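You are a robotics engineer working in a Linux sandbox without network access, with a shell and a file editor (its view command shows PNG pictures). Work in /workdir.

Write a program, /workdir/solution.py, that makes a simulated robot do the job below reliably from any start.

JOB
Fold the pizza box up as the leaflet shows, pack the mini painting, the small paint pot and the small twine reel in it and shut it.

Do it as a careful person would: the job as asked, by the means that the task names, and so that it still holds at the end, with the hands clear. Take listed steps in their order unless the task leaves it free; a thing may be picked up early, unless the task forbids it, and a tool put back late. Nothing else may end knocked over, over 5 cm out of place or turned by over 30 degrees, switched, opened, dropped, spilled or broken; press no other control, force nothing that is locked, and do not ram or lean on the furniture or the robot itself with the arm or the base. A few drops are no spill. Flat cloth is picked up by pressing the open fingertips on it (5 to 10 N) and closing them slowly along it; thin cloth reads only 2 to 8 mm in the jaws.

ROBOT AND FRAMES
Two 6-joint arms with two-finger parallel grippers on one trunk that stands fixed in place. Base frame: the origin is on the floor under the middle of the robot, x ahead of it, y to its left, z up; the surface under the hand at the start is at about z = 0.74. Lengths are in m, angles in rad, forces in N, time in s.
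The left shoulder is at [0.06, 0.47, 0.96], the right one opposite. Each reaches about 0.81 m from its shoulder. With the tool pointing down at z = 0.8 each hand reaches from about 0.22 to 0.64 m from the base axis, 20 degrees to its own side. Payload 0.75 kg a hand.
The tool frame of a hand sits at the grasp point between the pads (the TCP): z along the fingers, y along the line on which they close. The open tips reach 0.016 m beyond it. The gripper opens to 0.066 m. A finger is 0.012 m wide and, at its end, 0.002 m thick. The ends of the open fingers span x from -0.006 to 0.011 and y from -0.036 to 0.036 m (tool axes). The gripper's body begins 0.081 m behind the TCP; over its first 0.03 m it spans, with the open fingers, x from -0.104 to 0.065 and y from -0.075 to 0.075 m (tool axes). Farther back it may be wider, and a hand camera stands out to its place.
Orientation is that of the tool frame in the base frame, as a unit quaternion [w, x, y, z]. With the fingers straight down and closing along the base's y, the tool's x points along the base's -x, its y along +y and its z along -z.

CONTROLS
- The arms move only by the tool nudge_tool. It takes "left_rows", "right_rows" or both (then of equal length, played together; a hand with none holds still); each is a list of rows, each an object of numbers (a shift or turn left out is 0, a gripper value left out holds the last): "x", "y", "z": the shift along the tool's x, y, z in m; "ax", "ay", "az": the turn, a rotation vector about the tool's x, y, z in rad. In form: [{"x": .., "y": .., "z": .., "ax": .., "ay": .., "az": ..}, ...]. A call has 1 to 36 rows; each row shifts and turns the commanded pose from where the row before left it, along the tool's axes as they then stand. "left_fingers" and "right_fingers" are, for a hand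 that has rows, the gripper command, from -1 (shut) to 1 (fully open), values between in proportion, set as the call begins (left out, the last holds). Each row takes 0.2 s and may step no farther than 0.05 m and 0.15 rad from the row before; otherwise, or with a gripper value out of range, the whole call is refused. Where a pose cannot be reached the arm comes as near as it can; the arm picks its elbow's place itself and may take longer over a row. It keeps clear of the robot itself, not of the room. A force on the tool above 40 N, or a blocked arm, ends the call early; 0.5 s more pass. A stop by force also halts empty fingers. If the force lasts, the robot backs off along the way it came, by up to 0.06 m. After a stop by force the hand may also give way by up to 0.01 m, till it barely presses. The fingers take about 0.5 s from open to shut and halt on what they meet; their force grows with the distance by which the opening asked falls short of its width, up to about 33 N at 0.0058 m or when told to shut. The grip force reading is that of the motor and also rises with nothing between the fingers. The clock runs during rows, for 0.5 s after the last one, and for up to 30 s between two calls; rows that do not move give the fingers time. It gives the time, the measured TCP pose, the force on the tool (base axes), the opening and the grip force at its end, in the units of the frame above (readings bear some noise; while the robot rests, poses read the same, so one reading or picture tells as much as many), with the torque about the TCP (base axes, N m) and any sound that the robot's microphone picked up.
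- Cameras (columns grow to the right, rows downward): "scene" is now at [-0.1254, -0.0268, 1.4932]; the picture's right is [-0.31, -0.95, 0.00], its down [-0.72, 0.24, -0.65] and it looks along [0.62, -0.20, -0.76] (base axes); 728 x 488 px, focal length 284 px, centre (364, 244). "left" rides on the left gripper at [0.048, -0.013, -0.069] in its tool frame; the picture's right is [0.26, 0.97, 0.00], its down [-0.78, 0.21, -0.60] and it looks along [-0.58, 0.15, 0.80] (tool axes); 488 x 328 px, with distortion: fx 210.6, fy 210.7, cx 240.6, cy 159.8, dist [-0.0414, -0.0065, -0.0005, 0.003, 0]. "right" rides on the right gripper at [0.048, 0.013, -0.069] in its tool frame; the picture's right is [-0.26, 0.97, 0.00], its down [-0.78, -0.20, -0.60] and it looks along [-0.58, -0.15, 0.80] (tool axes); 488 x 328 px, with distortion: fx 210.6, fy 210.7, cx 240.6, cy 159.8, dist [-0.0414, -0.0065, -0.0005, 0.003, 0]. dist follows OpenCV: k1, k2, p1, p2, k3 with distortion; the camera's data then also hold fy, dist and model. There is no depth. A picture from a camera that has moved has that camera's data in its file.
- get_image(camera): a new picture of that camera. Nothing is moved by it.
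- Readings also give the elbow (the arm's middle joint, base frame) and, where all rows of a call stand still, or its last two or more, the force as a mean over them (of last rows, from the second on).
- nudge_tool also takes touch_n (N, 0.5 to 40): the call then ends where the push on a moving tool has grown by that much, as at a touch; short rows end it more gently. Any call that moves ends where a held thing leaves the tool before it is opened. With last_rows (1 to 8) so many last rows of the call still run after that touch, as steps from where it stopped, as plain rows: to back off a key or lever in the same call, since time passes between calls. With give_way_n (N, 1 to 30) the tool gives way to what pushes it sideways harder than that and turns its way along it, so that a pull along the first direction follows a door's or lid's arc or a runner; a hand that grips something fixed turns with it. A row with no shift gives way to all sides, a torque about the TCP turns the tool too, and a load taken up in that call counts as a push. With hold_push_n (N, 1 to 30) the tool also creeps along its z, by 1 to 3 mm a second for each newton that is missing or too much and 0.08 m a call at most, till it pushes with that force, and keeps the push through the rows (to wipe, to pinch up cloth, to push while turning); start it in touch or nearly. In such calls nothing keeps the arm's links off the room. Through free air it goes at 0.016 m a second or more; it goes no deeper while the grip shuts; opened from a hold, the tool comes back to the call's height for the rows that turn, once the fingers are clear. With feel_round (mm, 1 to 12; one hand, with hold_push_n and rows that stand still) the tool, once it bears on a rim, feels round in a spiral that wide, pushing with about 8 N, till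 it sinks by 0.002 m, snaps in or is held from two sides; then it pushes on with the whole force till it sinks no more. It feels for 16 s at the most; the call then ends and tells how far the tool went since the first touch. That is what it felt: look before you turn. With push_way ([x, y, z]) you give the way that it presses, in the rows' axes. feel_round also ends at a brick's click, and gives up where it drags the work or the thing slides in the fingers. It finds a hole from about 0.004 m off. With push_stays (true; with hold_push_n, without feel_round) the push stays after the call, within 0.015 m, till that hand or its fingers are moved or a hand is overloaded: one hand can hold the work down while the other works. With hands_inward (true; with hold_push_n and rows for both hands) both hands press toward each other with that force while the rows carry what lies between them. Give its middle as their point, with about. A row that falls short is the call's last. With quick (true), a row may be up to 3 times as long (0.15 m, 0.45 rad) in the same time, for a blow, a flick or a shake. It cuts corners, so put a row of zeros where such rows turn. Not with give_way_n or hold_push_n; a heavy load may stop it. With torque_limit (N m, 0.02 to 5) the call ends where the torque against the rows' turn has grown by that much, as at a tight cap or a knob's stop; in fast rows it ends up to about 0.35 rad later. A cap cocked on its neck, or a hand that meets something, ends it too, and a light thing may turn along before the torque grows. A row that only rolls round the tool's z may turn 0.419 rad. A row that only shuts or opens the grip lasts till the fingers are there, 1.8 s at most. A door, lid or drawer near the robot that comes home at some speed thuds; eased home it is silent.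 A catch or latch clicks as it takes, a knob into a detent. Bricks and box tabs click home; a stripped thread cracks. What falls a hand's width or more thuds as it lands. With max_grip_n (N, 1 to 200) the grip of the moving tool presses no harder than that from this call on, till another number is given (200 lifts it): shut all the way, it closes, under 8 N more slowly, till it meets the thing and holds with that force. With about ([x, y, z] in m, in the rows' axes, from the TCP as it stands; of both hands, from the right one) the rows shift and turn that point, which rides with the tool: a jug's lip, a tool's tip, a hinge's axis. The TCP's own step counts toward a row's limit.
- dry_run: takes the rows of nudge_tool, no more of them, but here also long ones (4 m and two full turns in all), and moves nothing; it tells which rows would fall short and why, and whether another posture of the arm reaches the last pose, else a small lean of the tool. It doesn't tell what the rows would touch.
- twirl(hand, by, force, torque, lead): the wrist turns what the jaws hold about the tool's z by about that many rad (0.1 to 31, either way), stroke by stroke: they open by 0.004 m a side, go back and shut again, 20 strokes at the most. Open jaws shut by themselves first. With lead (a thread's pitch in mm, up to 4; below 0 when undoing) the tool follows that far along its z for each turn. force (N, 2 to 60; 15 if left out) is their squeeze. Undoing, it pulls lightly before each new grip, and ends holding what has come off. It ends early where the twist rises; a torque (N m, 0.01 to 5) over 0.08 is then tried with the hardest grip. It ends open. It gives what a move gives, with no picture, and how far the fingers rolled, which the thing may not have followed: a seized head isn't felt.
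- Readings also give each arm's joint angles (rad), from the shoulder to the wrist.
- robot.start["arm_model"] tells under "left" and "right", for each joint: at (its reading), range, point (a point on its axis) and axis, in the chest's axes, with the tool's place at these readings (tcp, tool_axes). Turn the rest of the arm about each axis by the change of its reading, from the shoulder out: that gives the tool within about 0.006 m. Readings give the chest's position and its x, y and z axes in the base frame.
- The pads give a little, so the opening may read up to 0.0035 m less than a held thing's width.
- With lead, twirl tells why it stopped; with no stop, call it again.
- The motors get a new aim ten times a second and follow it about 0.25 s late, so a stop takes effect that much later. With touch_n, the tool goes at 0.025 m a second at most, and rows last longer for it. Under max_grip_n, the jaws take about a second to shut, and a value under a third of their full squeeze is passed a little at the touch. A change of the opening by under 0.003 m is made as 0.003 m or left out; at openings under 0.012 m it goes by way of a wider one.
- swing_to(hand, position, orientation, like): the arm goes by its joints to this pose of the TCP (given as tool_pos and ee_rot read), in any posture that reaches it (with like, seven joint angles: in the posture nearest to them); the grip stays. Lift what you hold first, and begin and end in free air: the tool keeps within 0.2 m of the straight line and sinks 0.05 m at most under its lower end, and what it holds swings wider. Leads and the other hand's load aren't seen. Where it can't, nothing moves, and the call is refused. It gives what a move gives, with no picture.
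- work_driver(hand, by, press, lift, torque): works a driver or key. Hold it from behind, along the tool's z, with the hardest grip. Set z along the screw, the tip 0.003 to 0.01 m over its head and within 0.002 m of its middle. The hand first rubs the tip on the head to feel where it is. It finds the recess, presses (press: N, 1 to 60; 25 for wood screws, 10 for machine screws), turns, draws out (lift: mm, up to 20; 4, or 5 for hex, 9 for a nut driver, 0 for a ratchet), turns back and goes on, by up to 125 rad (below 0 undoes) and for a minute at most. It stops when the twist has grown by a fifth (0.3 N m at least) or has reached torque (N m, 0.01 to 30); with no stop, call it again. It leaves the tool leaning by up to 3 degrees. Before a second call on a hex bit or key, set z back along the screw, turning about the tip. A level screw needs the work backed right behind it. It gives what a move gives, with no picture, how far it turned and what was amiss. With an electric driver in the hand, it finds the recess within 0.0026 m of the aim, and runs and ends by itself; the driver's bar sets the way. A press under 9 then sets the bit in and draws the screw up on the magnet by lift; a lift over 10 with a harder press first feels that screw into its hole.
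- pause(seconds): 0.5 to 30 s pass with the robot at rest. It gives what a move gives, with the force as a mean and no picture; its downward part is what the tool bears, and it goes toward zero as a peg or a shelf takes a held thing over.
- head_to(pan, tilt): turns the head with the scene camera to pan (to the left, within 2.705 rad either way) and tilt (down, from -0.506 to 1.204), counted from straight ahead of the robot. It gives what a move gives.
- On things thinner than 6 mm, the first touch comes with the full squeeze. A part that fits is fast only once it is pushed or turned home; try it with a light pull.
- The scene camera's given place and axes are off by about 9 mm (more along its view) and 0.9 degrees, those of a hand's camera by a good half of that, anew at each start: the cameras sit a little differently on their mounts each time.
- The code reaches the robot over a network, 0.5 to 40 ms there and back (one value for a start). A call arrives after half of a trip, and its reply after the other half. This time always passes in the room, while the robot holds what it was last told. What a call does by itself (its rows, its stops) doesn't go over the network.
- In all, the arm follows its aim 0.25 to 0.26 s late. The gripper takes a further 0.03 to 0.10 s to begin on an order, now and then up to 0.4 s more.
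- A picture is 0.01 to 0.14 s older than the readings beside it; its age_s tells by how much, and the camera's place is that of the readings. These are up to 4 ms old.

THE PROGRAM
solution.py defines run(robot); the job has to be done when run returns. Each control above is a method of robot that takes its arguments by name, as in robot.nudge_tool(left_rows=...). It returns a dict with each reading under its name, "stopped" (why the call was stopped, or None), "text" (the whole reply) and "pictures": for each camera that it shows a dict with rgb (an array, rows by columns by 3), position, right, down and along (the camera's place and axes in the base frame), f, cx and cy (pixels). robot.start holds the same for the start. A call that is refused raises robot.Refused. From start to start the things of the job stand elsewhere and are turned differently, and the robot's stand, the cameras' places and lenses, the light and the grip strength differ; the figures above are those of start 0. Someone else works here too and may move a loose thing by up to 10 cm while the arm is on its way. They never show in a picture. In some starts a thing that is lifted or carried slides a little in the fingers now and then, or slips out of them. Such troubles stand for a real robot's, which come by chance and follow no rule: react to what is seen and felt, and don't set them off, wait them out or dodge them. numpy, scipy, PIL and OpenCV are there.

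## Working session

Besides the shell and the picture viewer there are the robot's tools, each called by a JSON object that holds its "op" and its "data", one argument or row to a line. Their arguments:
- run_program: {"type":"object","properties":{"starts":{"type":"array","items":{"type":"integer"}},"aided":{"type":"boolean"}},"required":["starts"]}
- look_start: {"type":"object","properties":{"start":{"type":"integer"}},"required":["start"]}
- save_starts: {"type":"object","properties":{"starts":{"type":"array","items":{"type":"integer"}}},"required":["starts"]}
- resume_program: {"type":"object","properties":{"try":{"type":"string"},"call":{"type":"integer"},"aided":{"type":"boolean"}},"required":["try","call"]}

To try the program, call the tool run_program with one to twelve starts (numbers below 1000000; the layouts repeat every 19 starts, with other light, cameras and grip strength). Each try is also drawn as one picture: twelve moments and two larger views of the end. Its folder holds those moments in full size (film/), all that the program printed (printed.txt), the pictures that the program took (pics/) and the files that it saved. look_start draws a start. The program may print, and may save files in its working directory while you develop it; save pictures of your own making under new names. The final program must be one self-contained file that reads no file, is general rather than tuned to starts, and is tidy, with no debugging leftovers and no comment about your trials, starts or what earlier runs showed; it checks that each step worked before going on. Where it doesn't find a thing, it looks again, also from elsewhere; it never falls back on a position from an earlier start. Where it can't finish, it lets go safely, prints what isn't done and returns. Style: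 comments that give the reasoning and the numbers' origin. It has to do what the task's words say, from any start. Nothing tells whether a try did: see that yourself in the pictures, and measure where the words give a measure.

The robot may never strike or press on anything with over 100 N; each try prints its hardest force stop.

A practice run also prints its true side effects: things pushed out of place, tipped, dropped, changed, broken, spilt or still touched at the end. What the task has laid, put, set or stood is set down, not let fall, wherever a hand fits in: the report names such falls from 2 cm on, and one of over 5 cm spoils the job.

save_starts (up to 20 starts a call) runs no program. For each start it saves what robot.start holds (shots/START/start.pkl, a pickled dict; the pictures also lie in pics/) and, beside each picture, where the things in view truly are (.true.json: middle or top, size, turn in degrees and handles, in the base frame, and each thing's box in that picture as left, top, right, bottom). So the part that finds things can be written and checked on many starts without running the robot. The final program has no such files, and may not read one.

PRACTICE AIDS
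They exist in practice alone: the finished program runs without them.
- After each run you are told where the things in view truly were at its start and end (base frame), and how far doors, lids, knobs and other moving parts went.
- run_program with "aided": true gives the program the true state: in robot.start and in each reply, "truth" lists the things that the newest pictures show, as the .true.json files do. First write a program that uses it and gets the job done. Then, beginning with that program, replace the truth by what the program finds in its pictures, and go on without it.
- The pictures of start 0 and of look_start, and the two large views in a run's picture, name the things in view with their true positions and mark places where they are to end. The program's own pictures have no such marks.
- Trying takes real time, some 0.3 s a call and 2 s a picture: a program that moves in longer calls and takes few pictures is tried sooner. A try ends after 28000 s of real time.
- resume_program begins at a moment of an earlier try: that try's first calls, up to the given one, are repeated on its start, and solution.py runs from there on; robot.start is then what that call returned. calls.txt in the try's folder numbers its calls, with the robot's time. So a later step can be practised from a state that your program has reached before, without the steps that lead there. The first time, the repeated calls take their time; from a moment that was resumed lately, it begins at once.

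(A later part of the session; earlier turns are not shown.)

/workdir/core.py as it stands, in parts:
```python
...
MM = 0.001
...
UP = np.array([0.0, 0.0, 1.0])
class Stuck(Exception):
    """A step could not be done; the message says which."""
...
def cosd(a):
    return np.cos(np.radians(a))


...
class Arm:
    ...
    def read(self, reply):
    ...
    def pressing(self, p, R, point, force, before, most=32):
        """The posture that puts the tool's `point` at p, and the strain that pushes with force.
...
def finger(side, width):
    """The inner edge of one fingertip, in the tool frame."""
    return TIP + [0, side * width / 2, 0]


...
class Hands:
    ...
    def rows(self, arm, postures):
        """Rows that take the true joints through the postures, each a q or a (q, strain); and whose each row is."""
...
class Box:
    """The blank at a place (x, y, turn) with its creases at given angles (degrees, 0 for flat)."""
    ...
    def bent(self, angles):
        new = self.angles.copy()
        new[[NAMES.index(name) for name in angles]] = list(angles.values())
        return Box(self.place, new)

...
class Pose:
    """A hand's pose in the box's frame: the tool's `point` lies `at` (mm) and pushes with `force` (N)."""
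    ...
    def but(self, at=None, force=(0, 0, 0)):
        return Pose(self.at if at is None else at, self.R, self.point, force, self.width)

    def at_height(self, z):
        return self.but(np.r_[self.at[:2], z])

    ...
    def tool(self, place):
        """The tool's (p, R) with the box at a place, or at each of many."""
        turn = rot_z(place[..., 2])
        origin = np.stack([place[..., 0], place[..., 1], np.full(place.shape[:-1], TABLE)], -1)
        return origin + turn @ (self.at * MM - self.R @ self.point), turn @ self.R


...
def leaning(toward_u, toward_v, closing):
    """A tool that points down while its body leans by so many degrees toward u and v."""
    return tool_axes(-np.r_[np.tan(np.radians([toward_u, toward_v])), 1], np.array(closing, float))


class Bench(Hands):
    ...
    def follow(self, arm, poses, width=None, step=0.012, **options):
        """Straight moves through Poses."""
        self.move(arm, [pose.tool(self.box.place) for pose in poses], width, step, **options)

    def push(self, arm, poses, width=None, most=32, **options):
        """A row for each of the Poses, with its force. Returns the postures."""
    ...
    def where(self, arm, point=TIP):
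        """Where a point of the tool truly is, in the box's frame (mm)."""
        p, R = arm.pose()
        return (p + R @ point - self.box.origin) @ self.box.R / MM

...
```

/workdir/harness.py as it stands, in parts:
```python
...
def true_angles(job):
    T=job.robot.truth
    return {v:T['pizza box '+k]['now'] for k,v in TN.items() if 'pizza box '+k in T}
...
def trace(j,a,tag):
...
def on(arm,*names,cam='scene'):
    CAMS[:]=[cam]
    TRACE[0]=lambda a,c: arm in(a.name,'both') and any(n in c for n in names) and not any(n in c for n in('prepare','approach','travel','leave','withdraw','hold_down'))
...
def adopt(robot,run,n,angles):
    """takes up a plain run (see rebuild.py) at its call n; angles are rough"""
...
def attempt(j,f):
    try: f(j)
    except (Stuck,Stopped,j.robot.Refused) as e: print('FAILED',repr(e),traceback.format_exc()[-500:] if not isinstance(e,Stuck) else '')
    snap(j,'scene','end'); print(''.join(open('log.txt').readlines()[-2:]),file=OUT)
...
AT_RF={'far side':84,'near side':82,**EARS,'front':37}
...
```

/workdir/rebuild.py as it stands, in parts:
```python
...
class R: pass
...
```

View /workdir/runs/153_start1176/film/11_1254s.png

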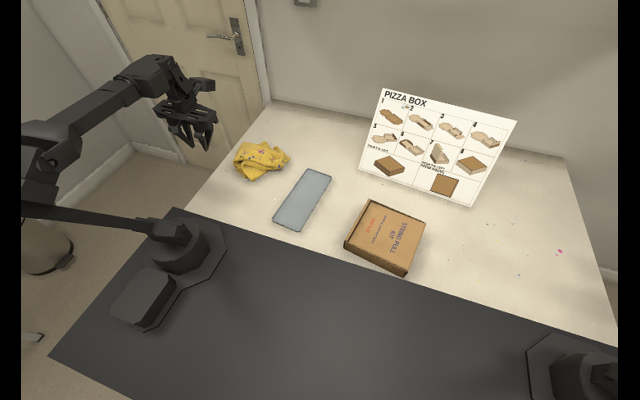

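```bash
cd /workdir && grep -n "class Arm" -A235 core.py | sed -n 1,260p; sed -n 505,520p runs/154_start1168/calls.txt | cut -c1-200
```

```text
281:class Arm:
282-    """Kinematics of one arm, with the errors of its readings once they have been measured.
283-
284-    Joints are counted waist, shoulder, elbow, forearm roll, wrist pitch, tool roll, all
285-    right-handed (the left arm's readings count its rolls the other way round)."""
286-
287-    def __init__(self, name, start):
288-        self.name = name
289-        self.sign = 1 if name == "right" else -1
290-        self.shoulder = np.array([0.06, -0.47 * self.sign, 0.96])
291-        self.offsets = np.zeros(6)      # true joint angles less their readings, where it works now
292-        self.usual_offsets = np.zeros(6)    # the same on average
293-        self.mount = np.zeros(6)        # the camera's true place on the hand less the given one
294-        self.read(start)
295-        p, R = self.forward(self.joints)
296-        seen = Camera.of(start["pictures"][name])
297-        self.given_camera = Camera(R.T @ seen.R, R.T @ (seen.t - p), seen.lens)
298-        self.aim = self.joints.copy()   # the joint angles last commanded
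299-        self.goal = self.joints.copy()  # the true joint angles last asked for
300-        self.heading = np.zeros(6)      # the way each joint last turned
301-        self.lost = False               # whether the command has to be set anew by an absolute move
302-
303-    def read(self, reply):
304-        j = reply[self.name + "_joint angles"]
305-        s = self.sign
306-        self.joints = np.array([s * j[0], j[1], j[3], s * j[4], j[5], s * j[6]])
307-        # The position is read five times finer than the joints' rounding gives it: use that.
308-        missing = np.array(reply[self.name + "_tool_pos"]) - self.forward(self.joints)[0]
309-        self.joints[:3] += np.linalg.lstsq(self.jacobian(self.joints)[:, :3], missing, rcond=0.05)[0]
310-        self.width = reply[self.name + "_width"]
311-        self.squeeze = reply[self.name + "_grip_force"]
312-        self.force = np.linalg.norm(reply[self.name + "_contact_force"])
313-
314-    def links(self, q):
315-        """The turns of upper arm, forearm and hand, and the elbow and wrist; q may be an array of postures."""
316-        upper = rot_z(q[..., 0]) @ rot_y(q[..., 1])
317-        fore = upper @ rot_y(q[..., 2]) @ rot_z(q[..., 3])
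318-        elbow = self.shoulder + upper @ UPPER_ARM
319-        return upper, fore, fore @ rot_y(q[..., 4]) @ rot_z(q[..., 5]), elbow, elbow + fore[..., 2] * FOREARM
320-
321-    def forward(self, q):
322-        _, _, hand, _, wrist = self.links(q)
323-        return wrist + hand[..., 2] * WRIST_TO_TCP, hand
324-
325-    def frames(self, q):
326-        """The tool's pose, and the joints' axes with a point on each."""
327-        upper, fore, hand, elbow, wrist = self.links(q)
328-        axes = np.array([UP, upper[:, 1], upper[:, 1], fore[:, 2], fore[:, 1], hand[:, 2]])
329-        pivots = np.array([self.shoulder, self.shoulder, elbow, wrist, wrist, wrist])
330-        return wrist + hand[:, 2] * WRIST_TO_TCP, hand, axes, pivots
331-
332-    def hull(self, q, width):
333-        """Points on the hand's outside in one or more postures."""
334-        p, R = self.forward(q)
335-        return p[..., None, :] + hand_hull(width) @ np.swapaxes(R, -1, -2)
336-
337-    def jacobian(self, q, point=np.zeros(3)):
338-        p, R, axes, pivots = self.frames(q)
339-        return np.cross(axes, p + R @ point - pivots).T
340-
341-    def inverse(self, p, R):
342-        """True joint angles (elbow up, wrist bent down) for a tool pose, or for arrays of them.
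343-
344-        Out of reach the elbow comes out bent backward, the more the farther: see ease."""
345-        w = p - R[..., 2] * WRIST_TO_TCP - self.shoulder
346-        a, b = np.linalg.norm(UPPER_ARM), FOREARM
347-        cosine = ((w * w).sum(-1) - a * a - b * b) / (2 * a * b)
348-        bend = np.arccos(np.clip(cosine, -1, 1)) - np.maximum(cosine - 1, 0)
349-        crank = np.arctan2(UPPER_ARM[0], UPPER_ARM[2])
350-        waist = np.arctan2(w[..., 1], w[..., 0])
351-        shoulder = (np.arctan2(np.hypot(w[..., 0], w[..., 1]), w[..., 2])
352-                    - np.arctan2(b * np.sin(bend), a + b * np.cos(bend)) - crank)
353-        elbow = bend + crank
354-        M = np.swapaxes(rot_z(waist) @ rot_y(shoulder + elbow), -1, -2) @ R
355-        return np.stack([waist, shoulder, elbow, np.arctan2(M[..., 1, 2], M[..., 0, 2]),
356-                         np.arccos(np.clip(M[..., 2, 2], -1, 1)),
357-                         np.arctan2(M[..., 2, 1], -M[..., 2, 0])], -1)
358-
359-    def ease(self, q):
360-        """How far (rad) postures are from the joints' stops, a straight elbow and a straight wrist."""
361-        q = q - self.offsets
362-        return np.minimum(np.minimum(q - JOINT_LOW, JOINT_HIGH - q).min(-1),
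363-                          np.minimum(q[..., 2] - 0.45, q[..., 4] - 0.2))
364-
365-    def reach(self, p, R):
366-        """The posture for a pose that the arm is really to take."""
367-        q = self.inverse(p, R)
368-        if self.ease(q) < -0.2:
369-            raise Stopped("the %s arm does not reach" % self.name)
370-        return q
371-
372-    def pose(self):
373-        """Where the tool truly is."""
374-        return self.forward(self.joints + self.offsets)
375-
376-    def camera(self, q):
377-        return self.given_camera.moved(self.mount).carried(*self.forward(q))
378-
379-    def correct(self, offsets):
380-        self.goal = self.goal + offsets - self.offsets
381-        self.offsets = offsets
382-
383-    def lag(self, q, heading):
384-        """By how much the command has to lead the joints, as measured over a few hundred moves.
385-
386-        Friction holds each joint back by a fixed angle; shoulder and elbow also sag and rub
387-        more the more weight they carry."""
388-        p, _, _, pivots = self.frames(q)
389-        out = np.hypot(*(np.array([pivots[2], pivots[3], p]) - self.shoulder)[:, :2].T)
390-        load = out @ [6.9, 7.8, 3.4]    # N m at the shoulder, from the links' weights
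391-        sag = np.array([0, -0.0028 * load, -0.0053, 0, -0.001, 0])
392-        rub = np.array([0.0024, 0.0055 + 0.0012 * load, 0.0072, 0.0033, 0.0037, 0.003])
393-        return sag + rub * heading
394-
395-    def pressing(self, p, R, point, force, before, most=32):
396-        """The posture that puts the tool's `point` at p, and the strain that pushes with force.
397-
398-        The force reading includes the joints' friction, up to 25 N of it, and a call ends at
399-        40 N. So a hand that bears on something gets only half of its lead for friction, on the
400-        way from the posture `before`, and the push is cut to what keeps the reading at `most` N."""
401-        q = self.reach(p - R @ point, R)
402-        J = self.jacobian(q, point)
403-        lead = (self.lag(q, self.new_heading(q - before)) - self.lag(q, 0)) / 2
404-        read = np.linalg.solve(np.vstack([J, self.frames(q)[2].T]).T, STIFFNESS * lead)[:3]
405-        shares = np.linspace(1, 0.3, 36)
406-        fits = np.linalg.norm(shares[:, None] * force + read, axis=1) <= most
407-        force = force * (shares[fits.argmax()] if fits.any() else shares[-1])
408-        return q, J.T @ force / STIFFNESS - lead
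409-
410-    def new_heading(self, turn):
411-        return np.where(np.abs(turn) > 0.0008, np.sign(turn), self.heading)
412-
413-
414-def finger(side, width):
415-    """The inner edge of one fingertip, in the tool frame."""
416-    return TIP + [0, side * width / 2, 0]
417-
418-
419-def hand_hull(width):
420-    """Points on the hand's outside (tool frame), from its given size and from side pictures."""
421-    points = []
422-    for z, x0, x1, thick in ((16, -2, 8, 2.4), (-2, -9, 11, 10), (-20, -15, 15, 17.5), (-45, -20, 34, 24),
423-                             (-75, -20, 34, 24)):
424-        points += [(x, s * (width / MM / 2 + t), z) for x in (x0, x1) for s in (1, -1) for t in (0, thick)]
425-    points += itertools.product((-22, 22), (-75, -35, 35, 75), (-81, -111))     # rail
426-    points += itertools.product((-104, -65), (-25, 25), (-81, -135))            # housing at its back
427-    points += itertools.product((40, 65), (-25, 25), (-58, -85))                # camera
428-    points += itertools.product((-32, 32), (-32, 32), (-150, -190, -230))       # wrist
429-    return np.array(points) * MM
430-
431-
432-def between(start, end, step=0.02, turn=0.1):
433-    """Poses along a straight move, at most `step` m and `turn` rad apart, without the first."""
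434-    (p0, R0), (p1, R1) = start, end
435-    way = rotvec(R1 @ R0.T)
436-    n = int(max(1, np.ceil(np.linalg.norm(p1 - p0) / step), np.ceil(np.linalg.norm(way) / turn)))
437-    return [(p0 + (p1 - p0) * i / n, rot(way * i / n) @ R0) for i in range(1, n + 1)]
438-
439-
440-class Hands:
441-    """Moves the true tools, by turning wished poses into rows for nudge_tool."""
442-
443-    def __init__(self, robot):
444-        self.robot = robot
445-        self.arms = {name: Arm(name, robot.start) for name in HANDS}
446-        self.heard, self.time = "", 0.0
447-
448-    def note(self, reply):
449-        for arm in self.arms.values():
450-            arm.read(reply)
451-        self.heard += reply["text"]
452-        self.time = reply["time"]
453-        return reply
454-
455-    def shot(self, name):
456-        picture = self.robot.get_image(camera=name)["pictures"][name]
457-        arm = self.arms.get(name)
458-        return Shot(name, picture, arm.joints.copy(), arm.width) if arm else Shot(name, picture)
459-
460-    def swing(self, arm, p, R):
461-        """The one move to an absolute pose: afterwards the commanded pose is known exactly."""
462-        x, y, z, w = Rotation.from_matrix(R).as_quat()
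463-        q = arm.inverse(p, R)
464-        like = [arm.sign * q[0], q[1], 0.0, q[2], arm.sign * q[3], q[4], arm.sign * q[5]]
465-        self.note(self.robot.swing_to(hand=arm.name, position=p.tolist(), orientation=[w, x, y, z],
466-                                      like=[float(a) for a in like]))
467-        arm.aim, arm.goal, arm.lost = q, arm.joints + arm.offsets, False
468-
469-    def rows(self, arm, postures):
470-        """Rows that take the true joints through the postures, each a q or a (q, strain); and whose each row is."""
471-        p0, R0 = arm.forward(arm.aim)
472-        rows, owners = [], []
473-        for k, q in enumerate(postures):
474-            q, strain = q if isinstance(q, tuple) else (q, np.zeros(6))
475-            arm.heading = arm.new_heading(q - arm.goal)
476-            arm.goal = q
477-            arm.aim = q + strain - arm.offsets + arm.lag(q, arm.heading)
478-            for p, R in between((p0, R0), arm.forward(arm.aim), 0.048, 0.145):
479-                values = np.r_[R0.T @ (p - p0), rotvec(R0.T @ R)]
480-                rows.append(dict(zip(("x", "y", "z", "ax", "ay", "az"), values.tolist())))
481-                owners.append(k)
482-                p0, R0 = p, R
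483-        return rows, owners
484-
485-    def play(self, arm, postures, width=None, **options):
486-        """Takes an arm through true postures; width is an opening set at the start."""
487-        rows, owners = self.rows(arm, postures)
488-        if width is not None:
489-            options[arm.name + "_fingers"] = float(np.clip(2 * width / OPEN - 1, -1, 1))
490-        for first in range(0, len(rows), 36):
491-            reply = self.note(self.robot.nudge_tool(**{arm.name + "_rows": rows[first:first + 36]}, **options))
492-            # What a row falls short by is dropped from the command, and a stop resets both hands'.
493-            arm.lost |= "out of reach" in reply["text"]
494-            if reply["stopped"]:
495-                for each in self.arms.values():
496-                    each.aim, each.goal = each.joints + each.lag(each.joints, 0), each.joints + each.offsets
497-                    each.heading, each.lost = np.zeros(6), True
498-                if "left the tool" not in reply["stopped"]:
499-                    raise Stopped(reply["stopped"])
500-                row = re.search(r"in row (\d+)", reply["stopped"])
501-                raise Slipped(postures[owners[min(first + int(row[1]), len(rows)) - 1 if row else -1]:])
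502-
503-    def move(self, arm, poses, width=None, step=0.012, turn=0.1, **options):
504-        """Straight moves through poses (p, R), `step` m and `turn` rad a row."""
505-        path = [arm.forward(arm.goal)]
506-        for pose in poses:
507-            path += between(path[-1], pose, step, turn)
508-        self.play(arm, [arm.reach(*pose) for pose in path[1:]], width, **options)
509-
510-    def grip(self, arm, width, **options):
511-        """Sets the opening and gives the fingers the second that they may need."""
512-        self.play(arm, [arm.goal] * 3, width, **options)
513-
514-
515-# ---------------------------------------------------------------- the box
516-
505 693.1 s nudge_tool
506 693.1 s get_image
507 693.2 s get_image
508 694.3 s nudge_tool
509 694.3 s get_image
510 694.4 s get_image
511 695.9 s nudge_tool
512 695.9 s get_image
513 696.0 s get_image
514 697.4 s nudge_tool
515 697.4 s get_image
516 697.5 s get_image
517 698.7 s nudge_tool
518 698.7 s get_image
519 698.8 s get_image
520 701.1 s nudge_tool
```

```bash
cd /workdir && cat > solution.py <<'EOF'
import sys; sys.path.insert(0,'/workdir')
from harness import *
def take_up(robot):
    j=adopt(robot,'153_start1168',514,{**AT_RF,'front':90,'top':58,'inner':121})
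    arm=j.left
    j.box=Box(np.array([0.345,-0.104,np.radians(-4.3)])).bent(j.box.angles)
    print('tips',j.where(arm,finger(1,arm.width)),j.where(arm,finger(-1,arm.width)))
    # the box's place such that the outer fingertip is where the trace had it
    d=j.where(arm,finger(1,arm.width))-[-1,99,2]; print('d',d)
    j.box=Box(j.box.place+np.r_[(j.box.R@d)[:2]*MM,0]).bent(j.box.angles)
    pose=Pose((0,99,6),leaning(-5,0,V),finger(1,0.009),(0,0,1),0.0); p,R=pose.tool(j.box.place)
    post=arm.pressing(p+R@pose.point,R,pose.point,j.box.R@pose.force,arm.goal); j.rows(arm,[post,post]); arm.lost=False
    return j
def high(self):
    arm = self.left
    on('left','high',cam='hand')
    def tr(tag): trace(self,arm,tag)
    for z0,grip in ((42, 28),(36,22),(45,33)):
        astride = Pose((0, 93.5, z0), leaning(-5, 0, V), width=0.016)
        self.grip(arm, astride.width)
        self.follow(arm, [astride, astride], step=0.006); tr('up')
        self.grip(arm, 0.0, max_grip_n=grip)
        self.grip(arm, 0.0); tr('grip')
        for z in range(z0-4,14,-5):
            self.push(arm, [astride.at_height(z).but(force=-UP * 26)] * 2, most=36); tr('z%d'%z)
            if self.heard.count("click") >= 2: return
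        self.push(arm, [astride.at_height(14).but(force=-UP * 8)] * 2, most=36); tr('ease')
    raise Stuck('enough')
def run(robot):
    j=take_up(robot)
    attempt(j,high)
EOF
cp solution.py stub_click2.py
```

```text
(no output)
```

{"op": "resume_program", "data": {
  "try": "154_start1168",
  "call": 514,
  "aided": true
}}

```text
start 1168: the program crashed; ended at 698 s after 5 calls; force stops 0; side effects: kit box is still touched; kit box front is still touched; kit box inner is still touched; picture: runs/156_start1168/film.png
truly, at the start (base frame, m): pizza box middle [0.257, -0.064, 0.741], turned -174.0 degrees; mini painting middle [0.389, 0.245, 0.752], turned 104.0 degrees; pizza box inside top [0.257, -0.066, 0.743], turned -174.0 degrees; small paint pot middle [0.477, 0.267, 0.754], turned 104.0 degrees; small twine reel middle [0.552, 0.286, 0.754], turned 104.0 degrees; pizza box left side middle [0.372, -0.052, 0.741], turned to 0.0 degrees (shut 90.0, open 0.0); pizza box left front ear middle [0.358, 0.07, 0.741], turned to -0.0 degrees (shut 90.0, open 0.0); pizza box front wall middle [0.244, 0.056, 0.741], turned to -0.0 degrees (shut 90.0, open 0.0); pizza box wall top middle [0.241, 0.083, 0.741], turned to -0.0 degrees (shut 90.0, open 0.0); pizza box left back ear middle [0.385, -0.171, 0.741], turned to 0.0 degrees (shut 90.0, open 0.0); pizza box inner wall middle [0.238, 0.11, 0.741], turned to 0.0 degrees (shut 90.0, open 0.0); pizza box back wall middle [0.27, -0.184, 0.741], turned to -0.0 degrees (shut 90.0, open 0.0); kit tray middle [0.467, 0.264, 0.745], turned 104.0 degrees; box leaflet middle [0.621, -0.154, 0.873], turned -95.0 degrees; pizza box left lid wing middle [0.389, -0.291, 0.741], turned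 to 0.0 degrees (shut 90.0, open 0.0); yellow t-shirt middle [0.465, 0.505, 0.762], its own corners (two of the hem, then the upper outer ends) [[0.515, 0.529, 0.743], [0.461, 0.499, 0.742], [0.432, 0.567, 0.741], [0.509, 0.39, 0.741]], the middle of its top edge [0.419, 0.47, 0.742], 22% lying open
truly, at the end (base frame, m): pizza box middle [0.336, -0.105, 0.741], turned 175.0 degrees; mini painting middle [0.389, 0.245, 0.752], turned 104.0 degrees; pizza box inside top [0.336, -0.107, 0.743], turned 175.0 degrees; small paint pot middle [0.477, 0.267, 0.754], turned 104.0 degrees; small twine reel middle [0.552, 0.286, 0.754], turned 104.0 degrees; pizza box front wall middle [0.345, -0.01, 0.766], turned to 90.6 degrees (shut 90.0, open 0.0); pizza box inner wall middle [0.344, -0.016, 0.769], turned to 120.9 degrees (shut 90.0, open 0.0); pizza box wall top middle [0.345, -0.013, 0.791], turned to 58.4 degrees (shut 90.0, open 0.0); pizza box back wall middle [0.325, -0.226, 0.741], turned to 0.2 degrees (shut 90.0, open 0.0); pizza box left back ear middle [0.393, -0.203, 0.766], turned to 92.4 degrees (shut 90.0, open 0.0); pizza box right back ear middle [0.262, -0.191, 0.766], turned to 91.7 degrees (shut 90.0, open 0.0); pizza box left side middle [0.428, -0.114, 0.766], turned to 87.8 degrees (shut 90.0, open 0.0); pizza box right side middle [0.244, -0.097, 0.766], turned to 87.8 degrees (shut 90.0, open 0.0); pizza box lid middle [0.314, -0.341, 0.742], turned to -0.2 degrees (shut 90.0, open 0.0); pizza box left lid wing middle [0.419, -0.354, 0.742], turned to 0.1 degrees (shut 90.0, open 0.0); pizza box right lid wing middle [0.209, -0.334, 0.742], turned to 0.1 degrees (shut 90.0, open 0.0)
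truly, parts that move: pizza box left side turns from 90 (shut) to 0 (open) degrees: 0 at the start, 0 to 87.8 on the way, 87.8 at the end; pizza box left front ear turns from 90 (shut) to 0 (open) degrees: -0 at the start, -0 to -0 on the way, -0 at the end; pizza box front wall turns from 90 (shut) to 0 (open) degrees: -0 at the start, -0 to 91.8 on the way, 90.6 at the end; pizza box wall top turns from 90 (shut) to 0 (open) degrees: -0 at the start, -0 to 58.4 on the way, 58.4 at the end; pizza box left back ear turns from 90 (shut) to 0 (open) degrees: 0 at the start, 0 to 92.4 on the way, 92.4 at the end; pizza box inner wall turns from 90 (shut) to 0 (open) degrees: 0 at the start, 0 to 121.1 on the way, 120.9 at the end; pizza box back wall turns from 90 (shut) to 0 (open) degrees: -0 at the start, -0 to 0.3 on the way, 0.2 at the end; pizza box left lid wing turns from 90 (shut) to 0 (open) degrees: 0 at the start, 0 to 0.1 on the way, 0.1 at the end
Traceback (most recent call last):
  File "solution.py", line 30, in run
    j=take_up(robot)
  File "solution.py", line 6, in take_up
    j.box=Box(np.array([0.345,-0.104,np.radians(-4.3)])).bent(j.box.angles)
          ~~~~~~~~~~~~~~~~~~~~~~~~~~~~~~~~~~~~~~~~~~~~~~~~~~~^^^^^^^^^^^^^^
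  File "/workdir/core.py", line 609, in bent
    new[[NAMES.index(name) for name in angles]] = list(angles.values())
                                                       ^^^^^^^^^^^^^
AttributeError: 'numpy.ndarray' object has no attribute 'values'
```

```bash
cd /workdir && cp core.py solution.py; cut -c1-220 runs/156_start1168/log.txt
```

```text
adopted {'far side': 87.8, 'near side': 87.8, 'near front ear': 90.0, 'far back ear': 92.4, 'near back ear': 91.7, 'front': 90.6, 'top': 58.2, 'inner': 121.1, 'back': 0.2, 'lid': -0.2, 'far wing': 0.1, 'near wing': 0.1}
[518] look -  | at [ 346. -100.   -5.] err [0. 0. 0.] play 0 share 0.96 0.2s
[519] adopted fS=88 nS=88 nFE=90 fBE=92 nBE=92 F=91 T=58 I=121 [ 336. -105.   -5.]
```

```bash
cd /workdir && sed -i '/j.box=Box(np.array(\[0.345/d; s/j.box=Box(j.box.place+np.r_\[(j.box.R@d)\[:2\]\*MM,0\]).bent(j.box.angles)/j.box=Box(j.box.place+np.r_[(j.box.R@d)[:2]*MM,0],j.box.angles)/' stub_click2.py && grep -n "class Box" -A12 core.py && cp stub_click2.py solution.py
```

```text
591:class Box:
592-    """The blank at a place (x, y, turn) with its creases at given angles (degrees, 0 for flat)."""
593-
594-    def __init__(self, place, angles=None):
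595-        self.place = np.array(place, float)
596-        self.angles = np.zeros(len(NAMES)) if angles is None else angles
597-        self.R, self.origin = rot_z(place[2]), np.array([place[0], place[1], TABLE])
598-        turns, shifts = [self.R], [self.origin + UP * CARD / 2]
599-        for angle, (parent, (a, b)) in zip(self.angles[1:], HINGES):
600-            turns.append(turns[parent] @ rot(unit(b - a) * np.radians(angle)) if angle else turns[parent])
601-            shifts.append(shifts[parent] + (turns[parent] - turns[-1]) @ a)
602-        self.turns, self.shifts = np.array(turns), np.array(shifts)
603-
```

{"op": "resume_program", "data": {
  "try": "154_start1168",
  "call": 514,
  "aided": true
}}

```text
start 1168: the program ran to its end; ended at 732 s after 55 calls; force stops 1, the hardest at 40 N; side effects: kit box is still touched; kit box front is still touched; kit box inner is still touched; picture: runs/157_start1168/film.png
truly, at the start (base frame, m): pizza box middle [0.257, -0.064, 0.741], turned -174.0 degrees; mini painting middle [0.389, 0.245, 0.752], turned 104.0 degrees; pizza box inside top [0.257, -0.066, 0.743], turned -174.0 degrees; small paint pot middle [0.477, 0.267, 0.754], turned 104.0 degrees; small twine reel middle [0.552, 0.286, 0.754], turned 104.0 degrees; pizza box left side middle [0.372, -0.052, 0.741], turned to 0.0 degrees (shut 90.0, open 0.0); pizza box left front ear middle [0.358, 0.07, 0.741], turned to -0.0 degrees (shut 90.0, open 0.0); pizza box front wall middle [0.244, 0.056, 0.741], turned to -0.0 degrees (shut 90.0, open 0.0); pizza box wall top middle [0.241, 0.083, 0.741], turned to -0.0 degrees (shut 90.0, open 0.0); pizza box left back ear middle [0.385, -0.171, 0.741], turned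 to 0.0 degrees (shut 90.0, open 0.0); pizza box inner wall middle [0.238, 0.11, 0.741], turned to 0.0 degrees (shut 90.0, open 0.0); pizza box back wall middle [0.27, -0.184, 0.741], turned to -0.0 degrees (shut 90.0, open 0.0); kit tray middle [0.467, 0.264, 0.745], turned 104.0 degrees; box leaflet middle [0.621, -0.154, 0.873], turned -95.0 degrees; pizza box left lid wing middle [0.389, -0.291, 0.741], turned to 0.0 degrees (shut 90.0, open 0.0); yellow t-shirt middle [0.465, 0.505, 0.762], its own corners (two of the hem, then the upper outer ends) [[0.515, 0.529, 0.743], [0.461, 0.499, 0.742], [0.432, 0.567, 0.741], [0.509, 0.39, 0.741]], the middle of its top edge [0.419, 0.47, 0.742], 22% lying open
truly, at the end (base frame, m): pizza box middle [0.337, -0.106, 0.741], turned 174.0 degrees; mini painting middle [0.389, 0.245, 0.752], turned 104.0 degrees; pizza box inside top [0.337, -0.108, 0.743], turned 174.0 degrees; small paint pot middle [0.477, 0.267, 0.754], turned 104.0 degrees; small twine reel middle [0.552, 0.286, 0.754], turned 104.0 degrees; pizza box wall top middle [0.347, -0.013, 0.791], turned to 60.4 degrees (shut 90.0, open 0.0); pizza box inner wall middle [0.346, -0.016, 0.769], turned to 119.1 degrees (shut 90.0, open 0.0); pizza box front wall middle [0.347, -0.01, 0.766], turned to 90.5 degrees (shut 90.0, open 0.0); pizza box back wall middle [0.325, -0.226, 0.742], turned to 0.4 degrees (shut 90.0, open 0.0); pizza box left back ear middle [0.393, -0.204, 0.766], turned to 92.4 degrees (shut 90.0, open 0.0); pizza box right back ear middle [0.263, -0.191, 0.766], turned to 91.6 degrees (shut 90.0, open 0.0); pizza box left side middle [0.429, -0.115, 0.766], turned to 87.9 degrees (shut 90.0, open 0.0); pizza box right side middle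 [0.245, -0.096, 0.766], turned to 87.9 degrees (shut 90.0, open 0.0); pizza box lid middle [0.313, -0.341, 0.742], turned to -0.5 degrees (shut 90.0, open 0.0); pizza box left lid wing middle [0.418, -0.355, 0.742], turned to 0.1 degrees (shut 90.0, open 0.0); pizza box right lid wing middle [0.208, -0.333, 0.742], turned to 0.1 degrees (shut 90.0, open 0.0)
truly, parts that move: pizza box left side turns from 90 (shut) to 0 (open) degrees: 0 at the start, 0 to 88 on the way, 87.9 at the end; pizza box left front ear turns from 90 (shut) to 0 (open) degrees: -0 at the start, -0 to -0 on the way, -0 at the end; pizza box front wall turns from 90 (shut) to 0 (open) degrees: -0 at the start, -0 to 90.6 on the way, 90.5 at the end; pizza box wall top turns from 90 (shut) to 0 (open) degrees: -0 at the start, -0 to 60.9 on the way, 60.4 at the end; pizza box left back ear turns from 90 (shut) to 0 (open) degrees: 0 at the start, 0 to 92.4 on the way, 92.4 at the end; pizza box inner wall turns from 90 (shut) to 0 (open) degrees: 0 at the start, 0 to 123.2 on the way, 119.1 at the end; pizza box back wall turns from 90 (shut) to 0 (open) degrees: -0 at the start, -0 to 0.6 on the way, 0.4 at the end; pizza box left lid wing turns from 90 (shut) to 0 (open) degrees: 0 at the start, 0 to 0.1 on the way, 0.1 at the end

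[569] end fS=88 nS=88 fBE=92 nBE=92 F=90 T=60 I=119 [ 337. -106.   -6.]
```

```bash
cd /workdir && cp core.py solution.py; cut -c1-220 runs/157_start1168/log.txt
```

```text
adopted {'far side': 87.8, 'near side': 87.8, 'far back ear': 92.4, 'near back ear': 91.7, 'front': 90.6, 'top': 58.2, 'inner': 121.1, 'back': 0.2, 'lid': -0.2, 'far wing': 0.1, 'near wing': 0.1}
[518] look -  | at [ 345. -101.   -4.] err [0. 0. 0.] play 0 share 0.89 0.2s
[519] adopted fS=88 nS=88 fBE=92 nBE=92 F=91 T=58 I=121 [ 336. -105.   -5.]
tips [-1.2 96.3  2.6] [-1.2 88.   2.6]
d [-0.2 -2.7  0.6]
  [521] up l [ -3. 101.  35.] [-4. 84. 35.] miss [-3. -1. -7.] w16 F [ 1. -4. -8.] g3 | F=89.0 T=44.0 I=112.8 box [-9. -2. -1.] z0
  [524] grip l [-3. 99. 35.] [-3. 90. 35.] miss [-3.  1. -7.] w8 F [ 4. -9. -1.] g24 | F=90.6 T=54.1 I=122.3 box [-8. -3. -2.] z1
  [526] z38 l [-3. 98. 31.] [-3. 91. 31.] miss [-2.  1. -7.] w8 F [-1. -1. 29.] g26 | T=58.7 I=120.7 box [-8. -3. -2.] z0
  [528] z33 l [-2. 98. 31.] [-2. 91. 31.] miss [-2.  1. -2.] w8 F [-5.  7. 26.] g26 | T=59.7 I=119.7 box [-8. -3. -2.] z0
  [530] z28 l [-2. 98. 31.] [-2. 90. 31.] miss [-2.  1.  3.] w8 F [-5.  8. 33.] g26 |  box [-8. -3. -2.] z0
  [532] z23 l [-2. 99. 30.] [-2. 90. 30.] miss [-2.  1.  7.] w8 F [-5.  8. 36.] g26 |  box [-8. -3. -2.] z0
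  [534] z18 l [-2. 98. 26.] [-2. 90. 26.] miss [-2.  1.  8.] w8 F [-5.  6. 36.] g27 |  box [-8. -3. -2.] z0
  [536] ease l [-1. 98. 26.] [-1. 90. 26.] miss [-1.  1. 12.] w8 F [-13.  17.  25.] g27 |  box [-8. -3. -2.] z0
  [539] up l [ -3. 100.  35.] [-3. 84. 35.] miss [-3. -1. -1.] w15 F [ 0. -2. -6.] g4 | F=89.0 T=48.0 I=110.9 box [-8. -3. -2.] z0
  [542] grip l [-2. 98. 35.] [-2. 90. 35.] miss [-2.  1. -1.] w9 F [ 5. -9. -1.] g21 | F=90.6 T=54.6 I=121.8 box [-8. -3. -2.] z0
  [544] z32 l [-2. 99. 29.] [-2. 90. 29.] miss [-3.  1. -3.] w9 F [ 1. -4. 29.] g22 | T=59.0 I=120.4 box [-8. -3. -2.] z0
  [546] z27 l [-3. 99. 26.] [-3. 90. 26.] miss [-3.  1. -1.] w9 F [ 2. -2. 27.] g21 | T=60.2 I=119.3 box [-8. -3. -2.] z0
  [548] z22 l [-3. 98. 22.] [-3. 90. 23.] miss [-3.  1.  0.] w8 F [-2.  2. 25.] g19 |  box [-8. -3. -2.] z0
  [550] z17 l [-3. 99. 18.] [-3. 90. 18.] miss [-3.  1.  1.] w9 F [-2.  1. 26.] g19 |  box [-8. -3. -2.] z0
  [552] ease l [-3. 99. 17.] [-3. 90. 17.] miss [-3.  1.  3.] w8 F [-5.  8. 16.] g18 |  box [-8. -3. -2.] z0
  [555] up l [ -3. 100.  39.] [-3. 85. 39.] miss [-3. -1. -6.] w15 F [  7. -12.  -7.] g3 | fS=87.1 nS=87.1 F=88.8 T=44.6 I=109.4 box [-8. -3. -2.] z0
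  [558] grip l [-3. 98. 40.] [-3. 90. 40.] miss [-3.  1. -5.] w8 F [  6. -11.  -2.] g32 | F=90.6 T=52.1 I=122.7 box [-8. -3. -2.] z1
  [560] z41 l [-3. 98. 38.] [-3. 90. 38.] miss [-3.  1. -3.] w8 F [ 5. -9. 37.] g30 | T=57.4 I=121.4 box [-8. -3. -2.] z0
  [562] z36 l [-3. 98. 38.] [-3. 90. 38.] miss [-3.  1.  2.] w8 F [-6.  8. 30.] g30 | T=59.5 I=119.9 box [-8. -3. -2.] z0
  [564] z31 l [-3. 98. 37.] [-3. 90. 37.] miss [-3.  1.  6.] w8 F [-0. -2. 37.] g30 |  box [-8. -3. -2.] z0
  [566] z26 l [-2. 98. 37.] [-2. 90. 37.] miss [-2.  1. 11.] w8 F [-5.  6. 39.] g30 |  box [-8. -3. -2.] z0
   [568] STOPPED stopped in row 2 (left hand): the force on the tool passed its limit at 40 N (the readings are from after the stop); the commanded pose is now the mea @ 
FAILED Stopped('stopped in row 2 (left hand): the force on the tool passed its limit at 40 N (the readings are from after the stop); the commanded pose is now the measured one') ay
    try: return super().play(arm,*a,**k)
                ~~~~~~~~~~~~^^^^^^^^^^^^
  File "/workdir/core.py", line 1181, in play
    return super().play(arm, postures, width, **options)
           ~~~~~~~~~~~~^^^^^^^^^^^^^^^^^^^^^^^^^^^^^^^^^
  File "/workdir/core.py", line 499, in play
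    raise Stopped(reply["stopped"])
core.Stopped: stopped in row 2 (left hand): the force on the tool passed its limit at 40 N (the readings are from after the stop); the commanded pose is now the measured one

[569] end fS=88 nS=88 fBE=92 nBE=92 F=90 T=60 I=119 [ 337. -106.   -6.]
```

```bash
cd /workdir && cut -c1-200 runs/155_start1168/log.txt | tail -22; grep -l "click_home" runs/*/log.txt | head -30; grep -n "^PANELS\|^HINGES\|^CARD\|DOUBLE_WALL\|SINGLE_WALL" core.py | head; sed -n 515,590p core.py
```

```text
adopted {'far side': 78.8, 'near side': 85.2, 'near front ear': 92.2, 'near back ear': 91.7, 'front': 36.7, 'top': 1.3, 'inner': 1.3, 'back': 0.0, 'lid': -0.1, 'far wing': 0.1, 'near wing': 0.1}
[464] look - nS=80(-5) | at [ 345. -104.   -4.] err [0. 0. 0.] play 0 share 0.93 0.2s
[465] adopted fS=79 nS=85 nFE=92 nBE=92 F=37 T=1 I=1 [ 334. -107.   -5.]
   resync r [0. 0. 0.]
[469] look r nS=81(-4) | at [ 345. -103.   -4.] err [0.2 0.4 0.1] play 2 share 0.92 0.3s
   resync l [-0.  0. -0.]
[474] look l nS=81(-4) | at [ 345. -104.   -4.] err [ 0.1 -0.  -0. ] play 2 share 0.87 0.3s
[475] prepared roll_front: 0 rooms [15.8] box 47.9 0.7s
   [489] STOPPED stopped in row 2 (left hand): the held thing left the tool; the commanded pose is now the measured one @ roll_front:1749
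  [494] up l [  1. 103.  38.] [ 1. 87. 38.] miss [ 1.  2. -4.] w16 F [ 1. -1. -4.] g0 | fS=88.4 nS=88.4 nFE=89.6 F=89.7 T=69.7 I=108.3 box [-9. -3. -1.] z0
  [497] grip l [ 1. 99. 40.] [ 1. 90. 40.] miss [ 1.  1. -2.] w8 F [ 5. -9.  0.] g26 | T=68.1 I=111.8 box [-9. -3. -1.] z1
   [499] heard: click, click @ roll_front:1753
  [499] z38 l [ 1. 99. 36.] [ 1. 90. 36.] miss [ 1.  1. -2.] w9 F [ 2. -0. 33.] g27 | T=81.5 I=99.0 box [-9. -3. -1.] z0
  [501] z33 l [ 1. 99. 36.] [ 1. 90. 36.] miss [1. 1. 3.] w9 F [-6. 10. 30.] g27 |  box [-9. -3. -1.] z0
  [503] z28 l [ 1. 99. 36.] [ 1. 90. 36.] miss [1. 1. 8.] w9 F [-5. 10. 34.] g27 |  box [-9. -3. -1.] z0
   [505] STOPPED stopped in row 2 (left hand): the force on the tool passed its limit at 40 N (the readings are from after the stop); the commanded pose is now the mea @ roll_front:1753
[508] end fS=89 nS=89 fFE=91 nFE=90 fBE=92 nBE=92 F=90 T=81 I=98 [ 336. -106.   -5.]
runs/083_start13/log.txt
runs/085_start11/log.txt
runs/085_start18/log.txt
runs/086_start18/log.txt
runs/089_start18/log.txt
runs/101_start0/log.txt
runs/101_start1/log.txt
runs/101_start11/log.txt
runs/101_start5/log.txt
runs/101_start6/log.txt
runs/101_start9/log.txt
runs/111_start10/log.txt
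runs/111_start12/log.txt
runs/111_start13/log.txt
runs/111_start14/log.txt
runs/111_start15/log.txt
runs/111_start17/log.txt
runs/111_start18/log.txt
runs/111_start2/log.txt
runs/111_start3/log.txt
runs/111_start4/log.txt
runs/111_start7/log.txt
runs/111_start8/log.txt
runs/121_start192/log.txt
runs/154_start1168/log.txt
19:CARD = 0.003                    # thickness of the card
561:PANELS = _panels()
564:HINGES = [(NAMES.index(parent), _flat(crease)) for parent, crease, _ in list(PANELS.values())[1:]]
648:CARD_TINT = 0.08            # halfway between the table's and the card's
1577:SINGLE_WALL, DOUBLE_WALL = 0.0055, 0.013    # the jaws read 8 mm on the rolled front wall: the bounds of that
1750:                    if not DOUBLE_WALL < arm.width < 0.024:
1752:                if SINGLE_WALL < arm.width < DOUBLE_WALL:
1774:        if self.left.width < DOUBLE_WALL:
# ---------------------------------------------------------------- the box

def _panels():
    """The blank's panels in mm, measured on hand-camera pictures of the flat blank.

    The box's frame lies on the table under the middle of the bottom: v (its y) points to the
    front wall, u (its x) to the side that is far from the robot. Each entry: parent, two points
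    of the crease (walking from the first to the second, the panel lies to the left), outline."""
    def whole(half):
        return half + [(-u, v) for u, v in reversed(half)]

    panels = {
        "bottom": (None, None, whole([(91.6, 96.5), (91.6, -96.5)])),
        "front": ("bottom", ((-90, 96.5), (90, 96.5)), whole([(92.7, 144.7), (92.7, 96.5)])),
        "top": ("front", ((-90, 144.7), (90, 144.7)), whole([(88.7, 151.0), (88.9, 144.7)])),
        "inner": ("top", ((-90, 151.0), (90, 151.0)),
                  whole([(34.5, 198.3), (34.5, 201.2), (67.5, 201.2), (67.5, 198.3), (86.2, 198.3),
                         (88.7, 151.0)])),
        "back": ("bottom", ((90, -96.5), (-90, -96.5)), whole([(92.0, -96.5), (92.0, -144.4)])),
        "lid": ("back", ((90, -144.4), (-90, -144.4)), whole([(87.0, -144.4), (87.0, -327.4)])),
        "flap": ("lid", ((90, -327.4), (-90, -327.4)), whole([(82.5, -327.4), (70.6, -367.6)])),
    }
    far = {
        "side": ("bottom", ((91.6, 90), (91.6, -90)),
                 [(91.6, 93.2), (139.6, 93.2), (139.6, -93.2), (91.6, -93.2)]),
        "front ear": ("side", ((90, 93.2), (140, 93.2)),
                      [(94.8, 93.2), (94.8, 153.7), (128, 153.7), (137.8, 134.5), (137.8, 93.2)]),
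        "back ear": ("side", ((140, -93.2), (90, -93.2)),
                     [(137.7, -93.2), (137.7, -128.6), (127.8, -148.2), (94.8, -148.2), (94.8, -93.2)]),
        "wing": ("lid", ((87, -150), (87, -320)),
                 [(87, -150.4), (98.4, -154.5), (111, -166.5), (120, -180), (127, -194.4), (127, -305.3),
                  (87, -321.4)]),
    }
    for name, (parent, crease, outline) in far.items():
        for end, s in (("far ", 1), ("near ", -1)):
            panels[end + name] = (end + parent if parent in far else parent,
                                  [(s * u, v) for u, v in crease][::s],
                                  [(s * u, v) for u, v in outline][::s])
    return panels


def _flat(points, z=0.0):
    """Points of the flat blank (mm) in m, z counted from the middle of the card."""
    return np.column_stack([np.array(points, float) * MM, np.full(len(points), z)])


PANELS = _panels()
NAMES = list(PANELS)
OUTLINES = [_flat(outline) for _, _, outline in PANELS.values()]
HINGES = [(NAMES.index(parent), _flat(crease)) for parent, crease, _ in list(PANELS.values())[1:]]

# Which panel lies where on the flat blank (0 for none, else its number and 1), in 0.3 mm cells.
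MAP_CELL, MAP_HALF = 0.0003, 1240
PANEL_MAP = np.max([drawn([outline], MAP_CELL, MAP_HALF) * np.uint8(k + 1)
                    for k, outline in enumerate(OUTLINES)], axis=0)


def panel_at(u, v):
    i, j = (np.clip(x / MAP_CELL + MAP_HALF + 0.5, 0, 2 * MAP_HALF).astype(int) for x in (u, v))
    return PANEL_MAP[i, j].astype(int) - 1


def _samples(lines):
    """Points 5 mm apart on lines (panel, start, end): the points, 1 mm steps along, their panels."""
    found = [(a + unit(b - a) * s, unit(b - a) * MM, k) for k, a, b in lines
             for s in np.arange(0.003, np.linalg.norm(b - a) - 0.002, 0.005)]
    return tuple(np.array(column) for column in zip(*found))


EDGES = _samples((k, a + UP * z, b + UP * z) for k, outline in enumerate(OUTLINES)
                 for a, b in zip(outline, np.roll(outline, -1, 0)) for z in (CARD / 2, -CARD / 2))
# The front's crease is broken by the slots, and the roll's two creases blur into one.
CREASES = _samples((k, a + (b - a) * 0.08 + UP * CARD / 2, b + (a - b) * 0.08 + UP * CARD / 2)
                   for k, (_, (a, b)) in enumerate(HINGES, 1) if NAMES[k] not in ("front", "top", "inner"))
```

```bash
cd /workdir && python3 - <<'EOF'
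s=open('stub_click2.py').read()
head=s[:s.index('def high')]
open('stub_head.py','w').write(head)
open('solution.py','w').write(head+'''
def high(self):
    arm = self.left
    CAMS[:]=['hand']
    def tr(tag):
        trace(self,arm,tag); a=true_angles(self); print('        F %.1f T %.1f I %.1f tot %.1f tab %.2f'%(a['front'],a['top'],a['inner'],a['front']+a['top']+a['inner'],96.5+48.2*cosd(a['front'])+6.3*cosd(a['front']+a['top'])+49*cosd(a['front']+a['top']+a['inner'])))
    for z0,grip in ((47, 14),(47,10),(47,18),(36,7)):
        astride = Pose((0, 93.5, z0), leaning(-5, 0, V), width=0.016)
        self.grip(arm, astride.width)
        self.follow(arm, [astride, astride], step=0.006); tr('up')
        self.grip(arm, 0.0, max_grip_n=grip)
        self.grip(arm, 0.0); tr('grip')
        for z in range(42,12,-4):
            if z<z0:
                self.push(arm, [astride.at_height(h).but(force=-UP * 1.3*grip) for h in (z+2,z)], most=36); tr('z%d'%z)
            if self.heard.count("click") >= 2: return
        if true_angles(self)['top']>64: return
    raise Stuck('enough')
def run(robot):
    j=take_up(robot)
    attempt(j,high)
''')
EOF
cp solution.py stub_click3.py
```

```text
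(no output)
```

{"op": "resume_program", "data": {
  "try": "154_start1168",
  "call": 514,
  "aided": true
}}

```text
start 1168: the program ran to its end; ended at 754 s after 90 calls; force stops 0; side effects: kit box is still touched; kit box front is still touched; kit box inner is still touched; picture: runs/158_start1168/film.png
truly, at the start (base frame, m): pizza box middle [0.257, -0.064, 0.741], turned -174.0 degrees; mini painting middle [0.389, 0.245, 0.752], turned 104.0 degrees; pizza box inside top [0.257, -0.066, 0.743], turned -174.0 degrees; small paint pot middle [0.477, 0.267, 0.754], turned 104.0 degrees; small twine reel middle [0.552, 0.286, 0.754], turned 104.0 degrees; pizza box left side middle [0.372, -0.052, 0.741], turned to 0.0 degrees (shut 90.0, open 0.0); pizza box left front ear middle [0.358, 0.07, 0.741], turned to -0.0 degrees (shut 90.0, open 0.0); pizza box front wall middle [0.244, 0.056, 0.741], turned to -0.0 degrees (shut 90.0, open 0.0); pizza box wall top middle [0.241, 0.083, 0.741], turned to -0.0 degrees (shut 90.0, open 0.0); pizza box left back ear middle [0.385, -0.171, 0.741], turned to 0.0 degrees (shut 90.0, open 0.0); pizza box inner wall middle [0.238, 0.11, 0.741], turned to 0.0 degrees (shut 90.0, open 0.0); pizza box back wall middle [0.27, -0.184, 0.741], turned to -0.0 degrees (shut 90.0, open 0.0); kit tray middle [0.467, 0.264, 0.745], turned 104.0 degrees; box leaflet middle [0.621, -0.154, 0.873], turned -95.0 degrees; pizza box left lid wing middle [0.389, -0.291, 0.741], turned to 0.0 degrees (shut 90.0, open 0.0); yellow t-shirt middle [0.465, 0.505, 0.762], its own corners (two of the hem, then the upper outer ends) [[0.515, 0.529, 0.743], [0.461, 0.499, 0.742], [0.432, 0.567, 0.741], [0.509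, 0.39, 0.741]], the middle of its top edge [0.419, 0.47, 0.742], 22% lying open
truly, at the end (base frame, m): pizza box middle [0.336, -0.105, 0.741], turned 175.0 degrees; mini painting middle [0.389, 0.245, 0.752], turned 104.0 degrees; pizza box inside top [0.336, -0.107, 0.743], turned 175.0 degrees; small paint pot middle [0.477, 0.267, 0.754], turned 104.0 degrees; small twine reel middle [0.552, 0.286, 0.754], turned 104.0 degrees; pizza box front wall middle [0.346, -0.009, 0.766], turned to 90.5 degrees (shut 90.0, open 0.0); pizza box inner wall middle [0.345, -0.016, 0.769], turned to 119.1 degrees (shut 90.0, open 0.0); pizza box wall top middle [0.345, -0.013, 0.791], turned to 60.4 degrees (shut 90.0, open 0.0); pizza box back wall middle [0.325, -0.226, 0.742], turned to 0.5 degrees (shut 90.0, open 0.0); pizza box left back ear middle [0.393, -0.203, 0.766], turned to 92.3 degrees (shut 90.0, open 0.0); pizza box right back ear middle [0.263, -0.191, 0.766], turned to 91.6 degrees (shut 90.0, open 0.0); pizza box left side middle [0.428, -0.114, 0.766], turned to 87.9 degrees (shut 90.0, open 0.0); pizza box right side middle [0.245, -0.097, 0.766], turned to 87.9 degrees (shut 90.0, open 0.0); pizza box lid middle [0.314, -0.341, 0.742], turned to -0.5 degrees (shut 90.0, open 0.0); pizza box left lid wing middle [0.419, -0.354, 0.742], turned to 0.1 degrees (shut 90.0, open 0.0); pizza box right lid wing middle [0.208, -0.334, 0.742], turned to 0.1 degrees (shut 90.0, open 0.0)
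truly, parts that move: pizza box left side turns from 90 (shut) to 0 (open) degrees: 0 at the start, 0 to 88 on the way, 87.9 at the end; pizza box left front ear turns from 90 (shut) to 0 (open) degrees: -0 at the start, -0 to -0 on the way, -0 at the end; pizza box front wall turns from 90 (shut) to 0 (open) degrees: -0 at the start, -0 to 90.6 on the way, 90.5 at the end; pizza box wall top turns from 90 (shut) to 0 (open) degrees: -0 at the start, -0 to 60.9 on the way, 60.4 at the end; pizza box left back ear turns from 90 (shut) to 0 (open) degrees: 0 at the start, 0 to 92.4 on the way, 92.3 at the end; pizza box inner wall turns from 90 (shut) to 0 (open) degrees: 0 at the start, 0 to 122.6 on the way, 119.1 at the end; pizza box back wall turns from 90 (shut) to 0 (open) degrees: -0 at the start, -0 to 0.7 on the way, 0.5 at the end; pizza box left lid wing turns from 90 (shut) to 0 (open) degrees: 0 at the start, 0 to 0.1 on the way, 0.1 at the end
FAILED Stuck('enough') 
[604] end fS=88 nS=88 fBE=92 nBE=92 F=90 T=60 I=119 [ 336. -105.   -5.]
```

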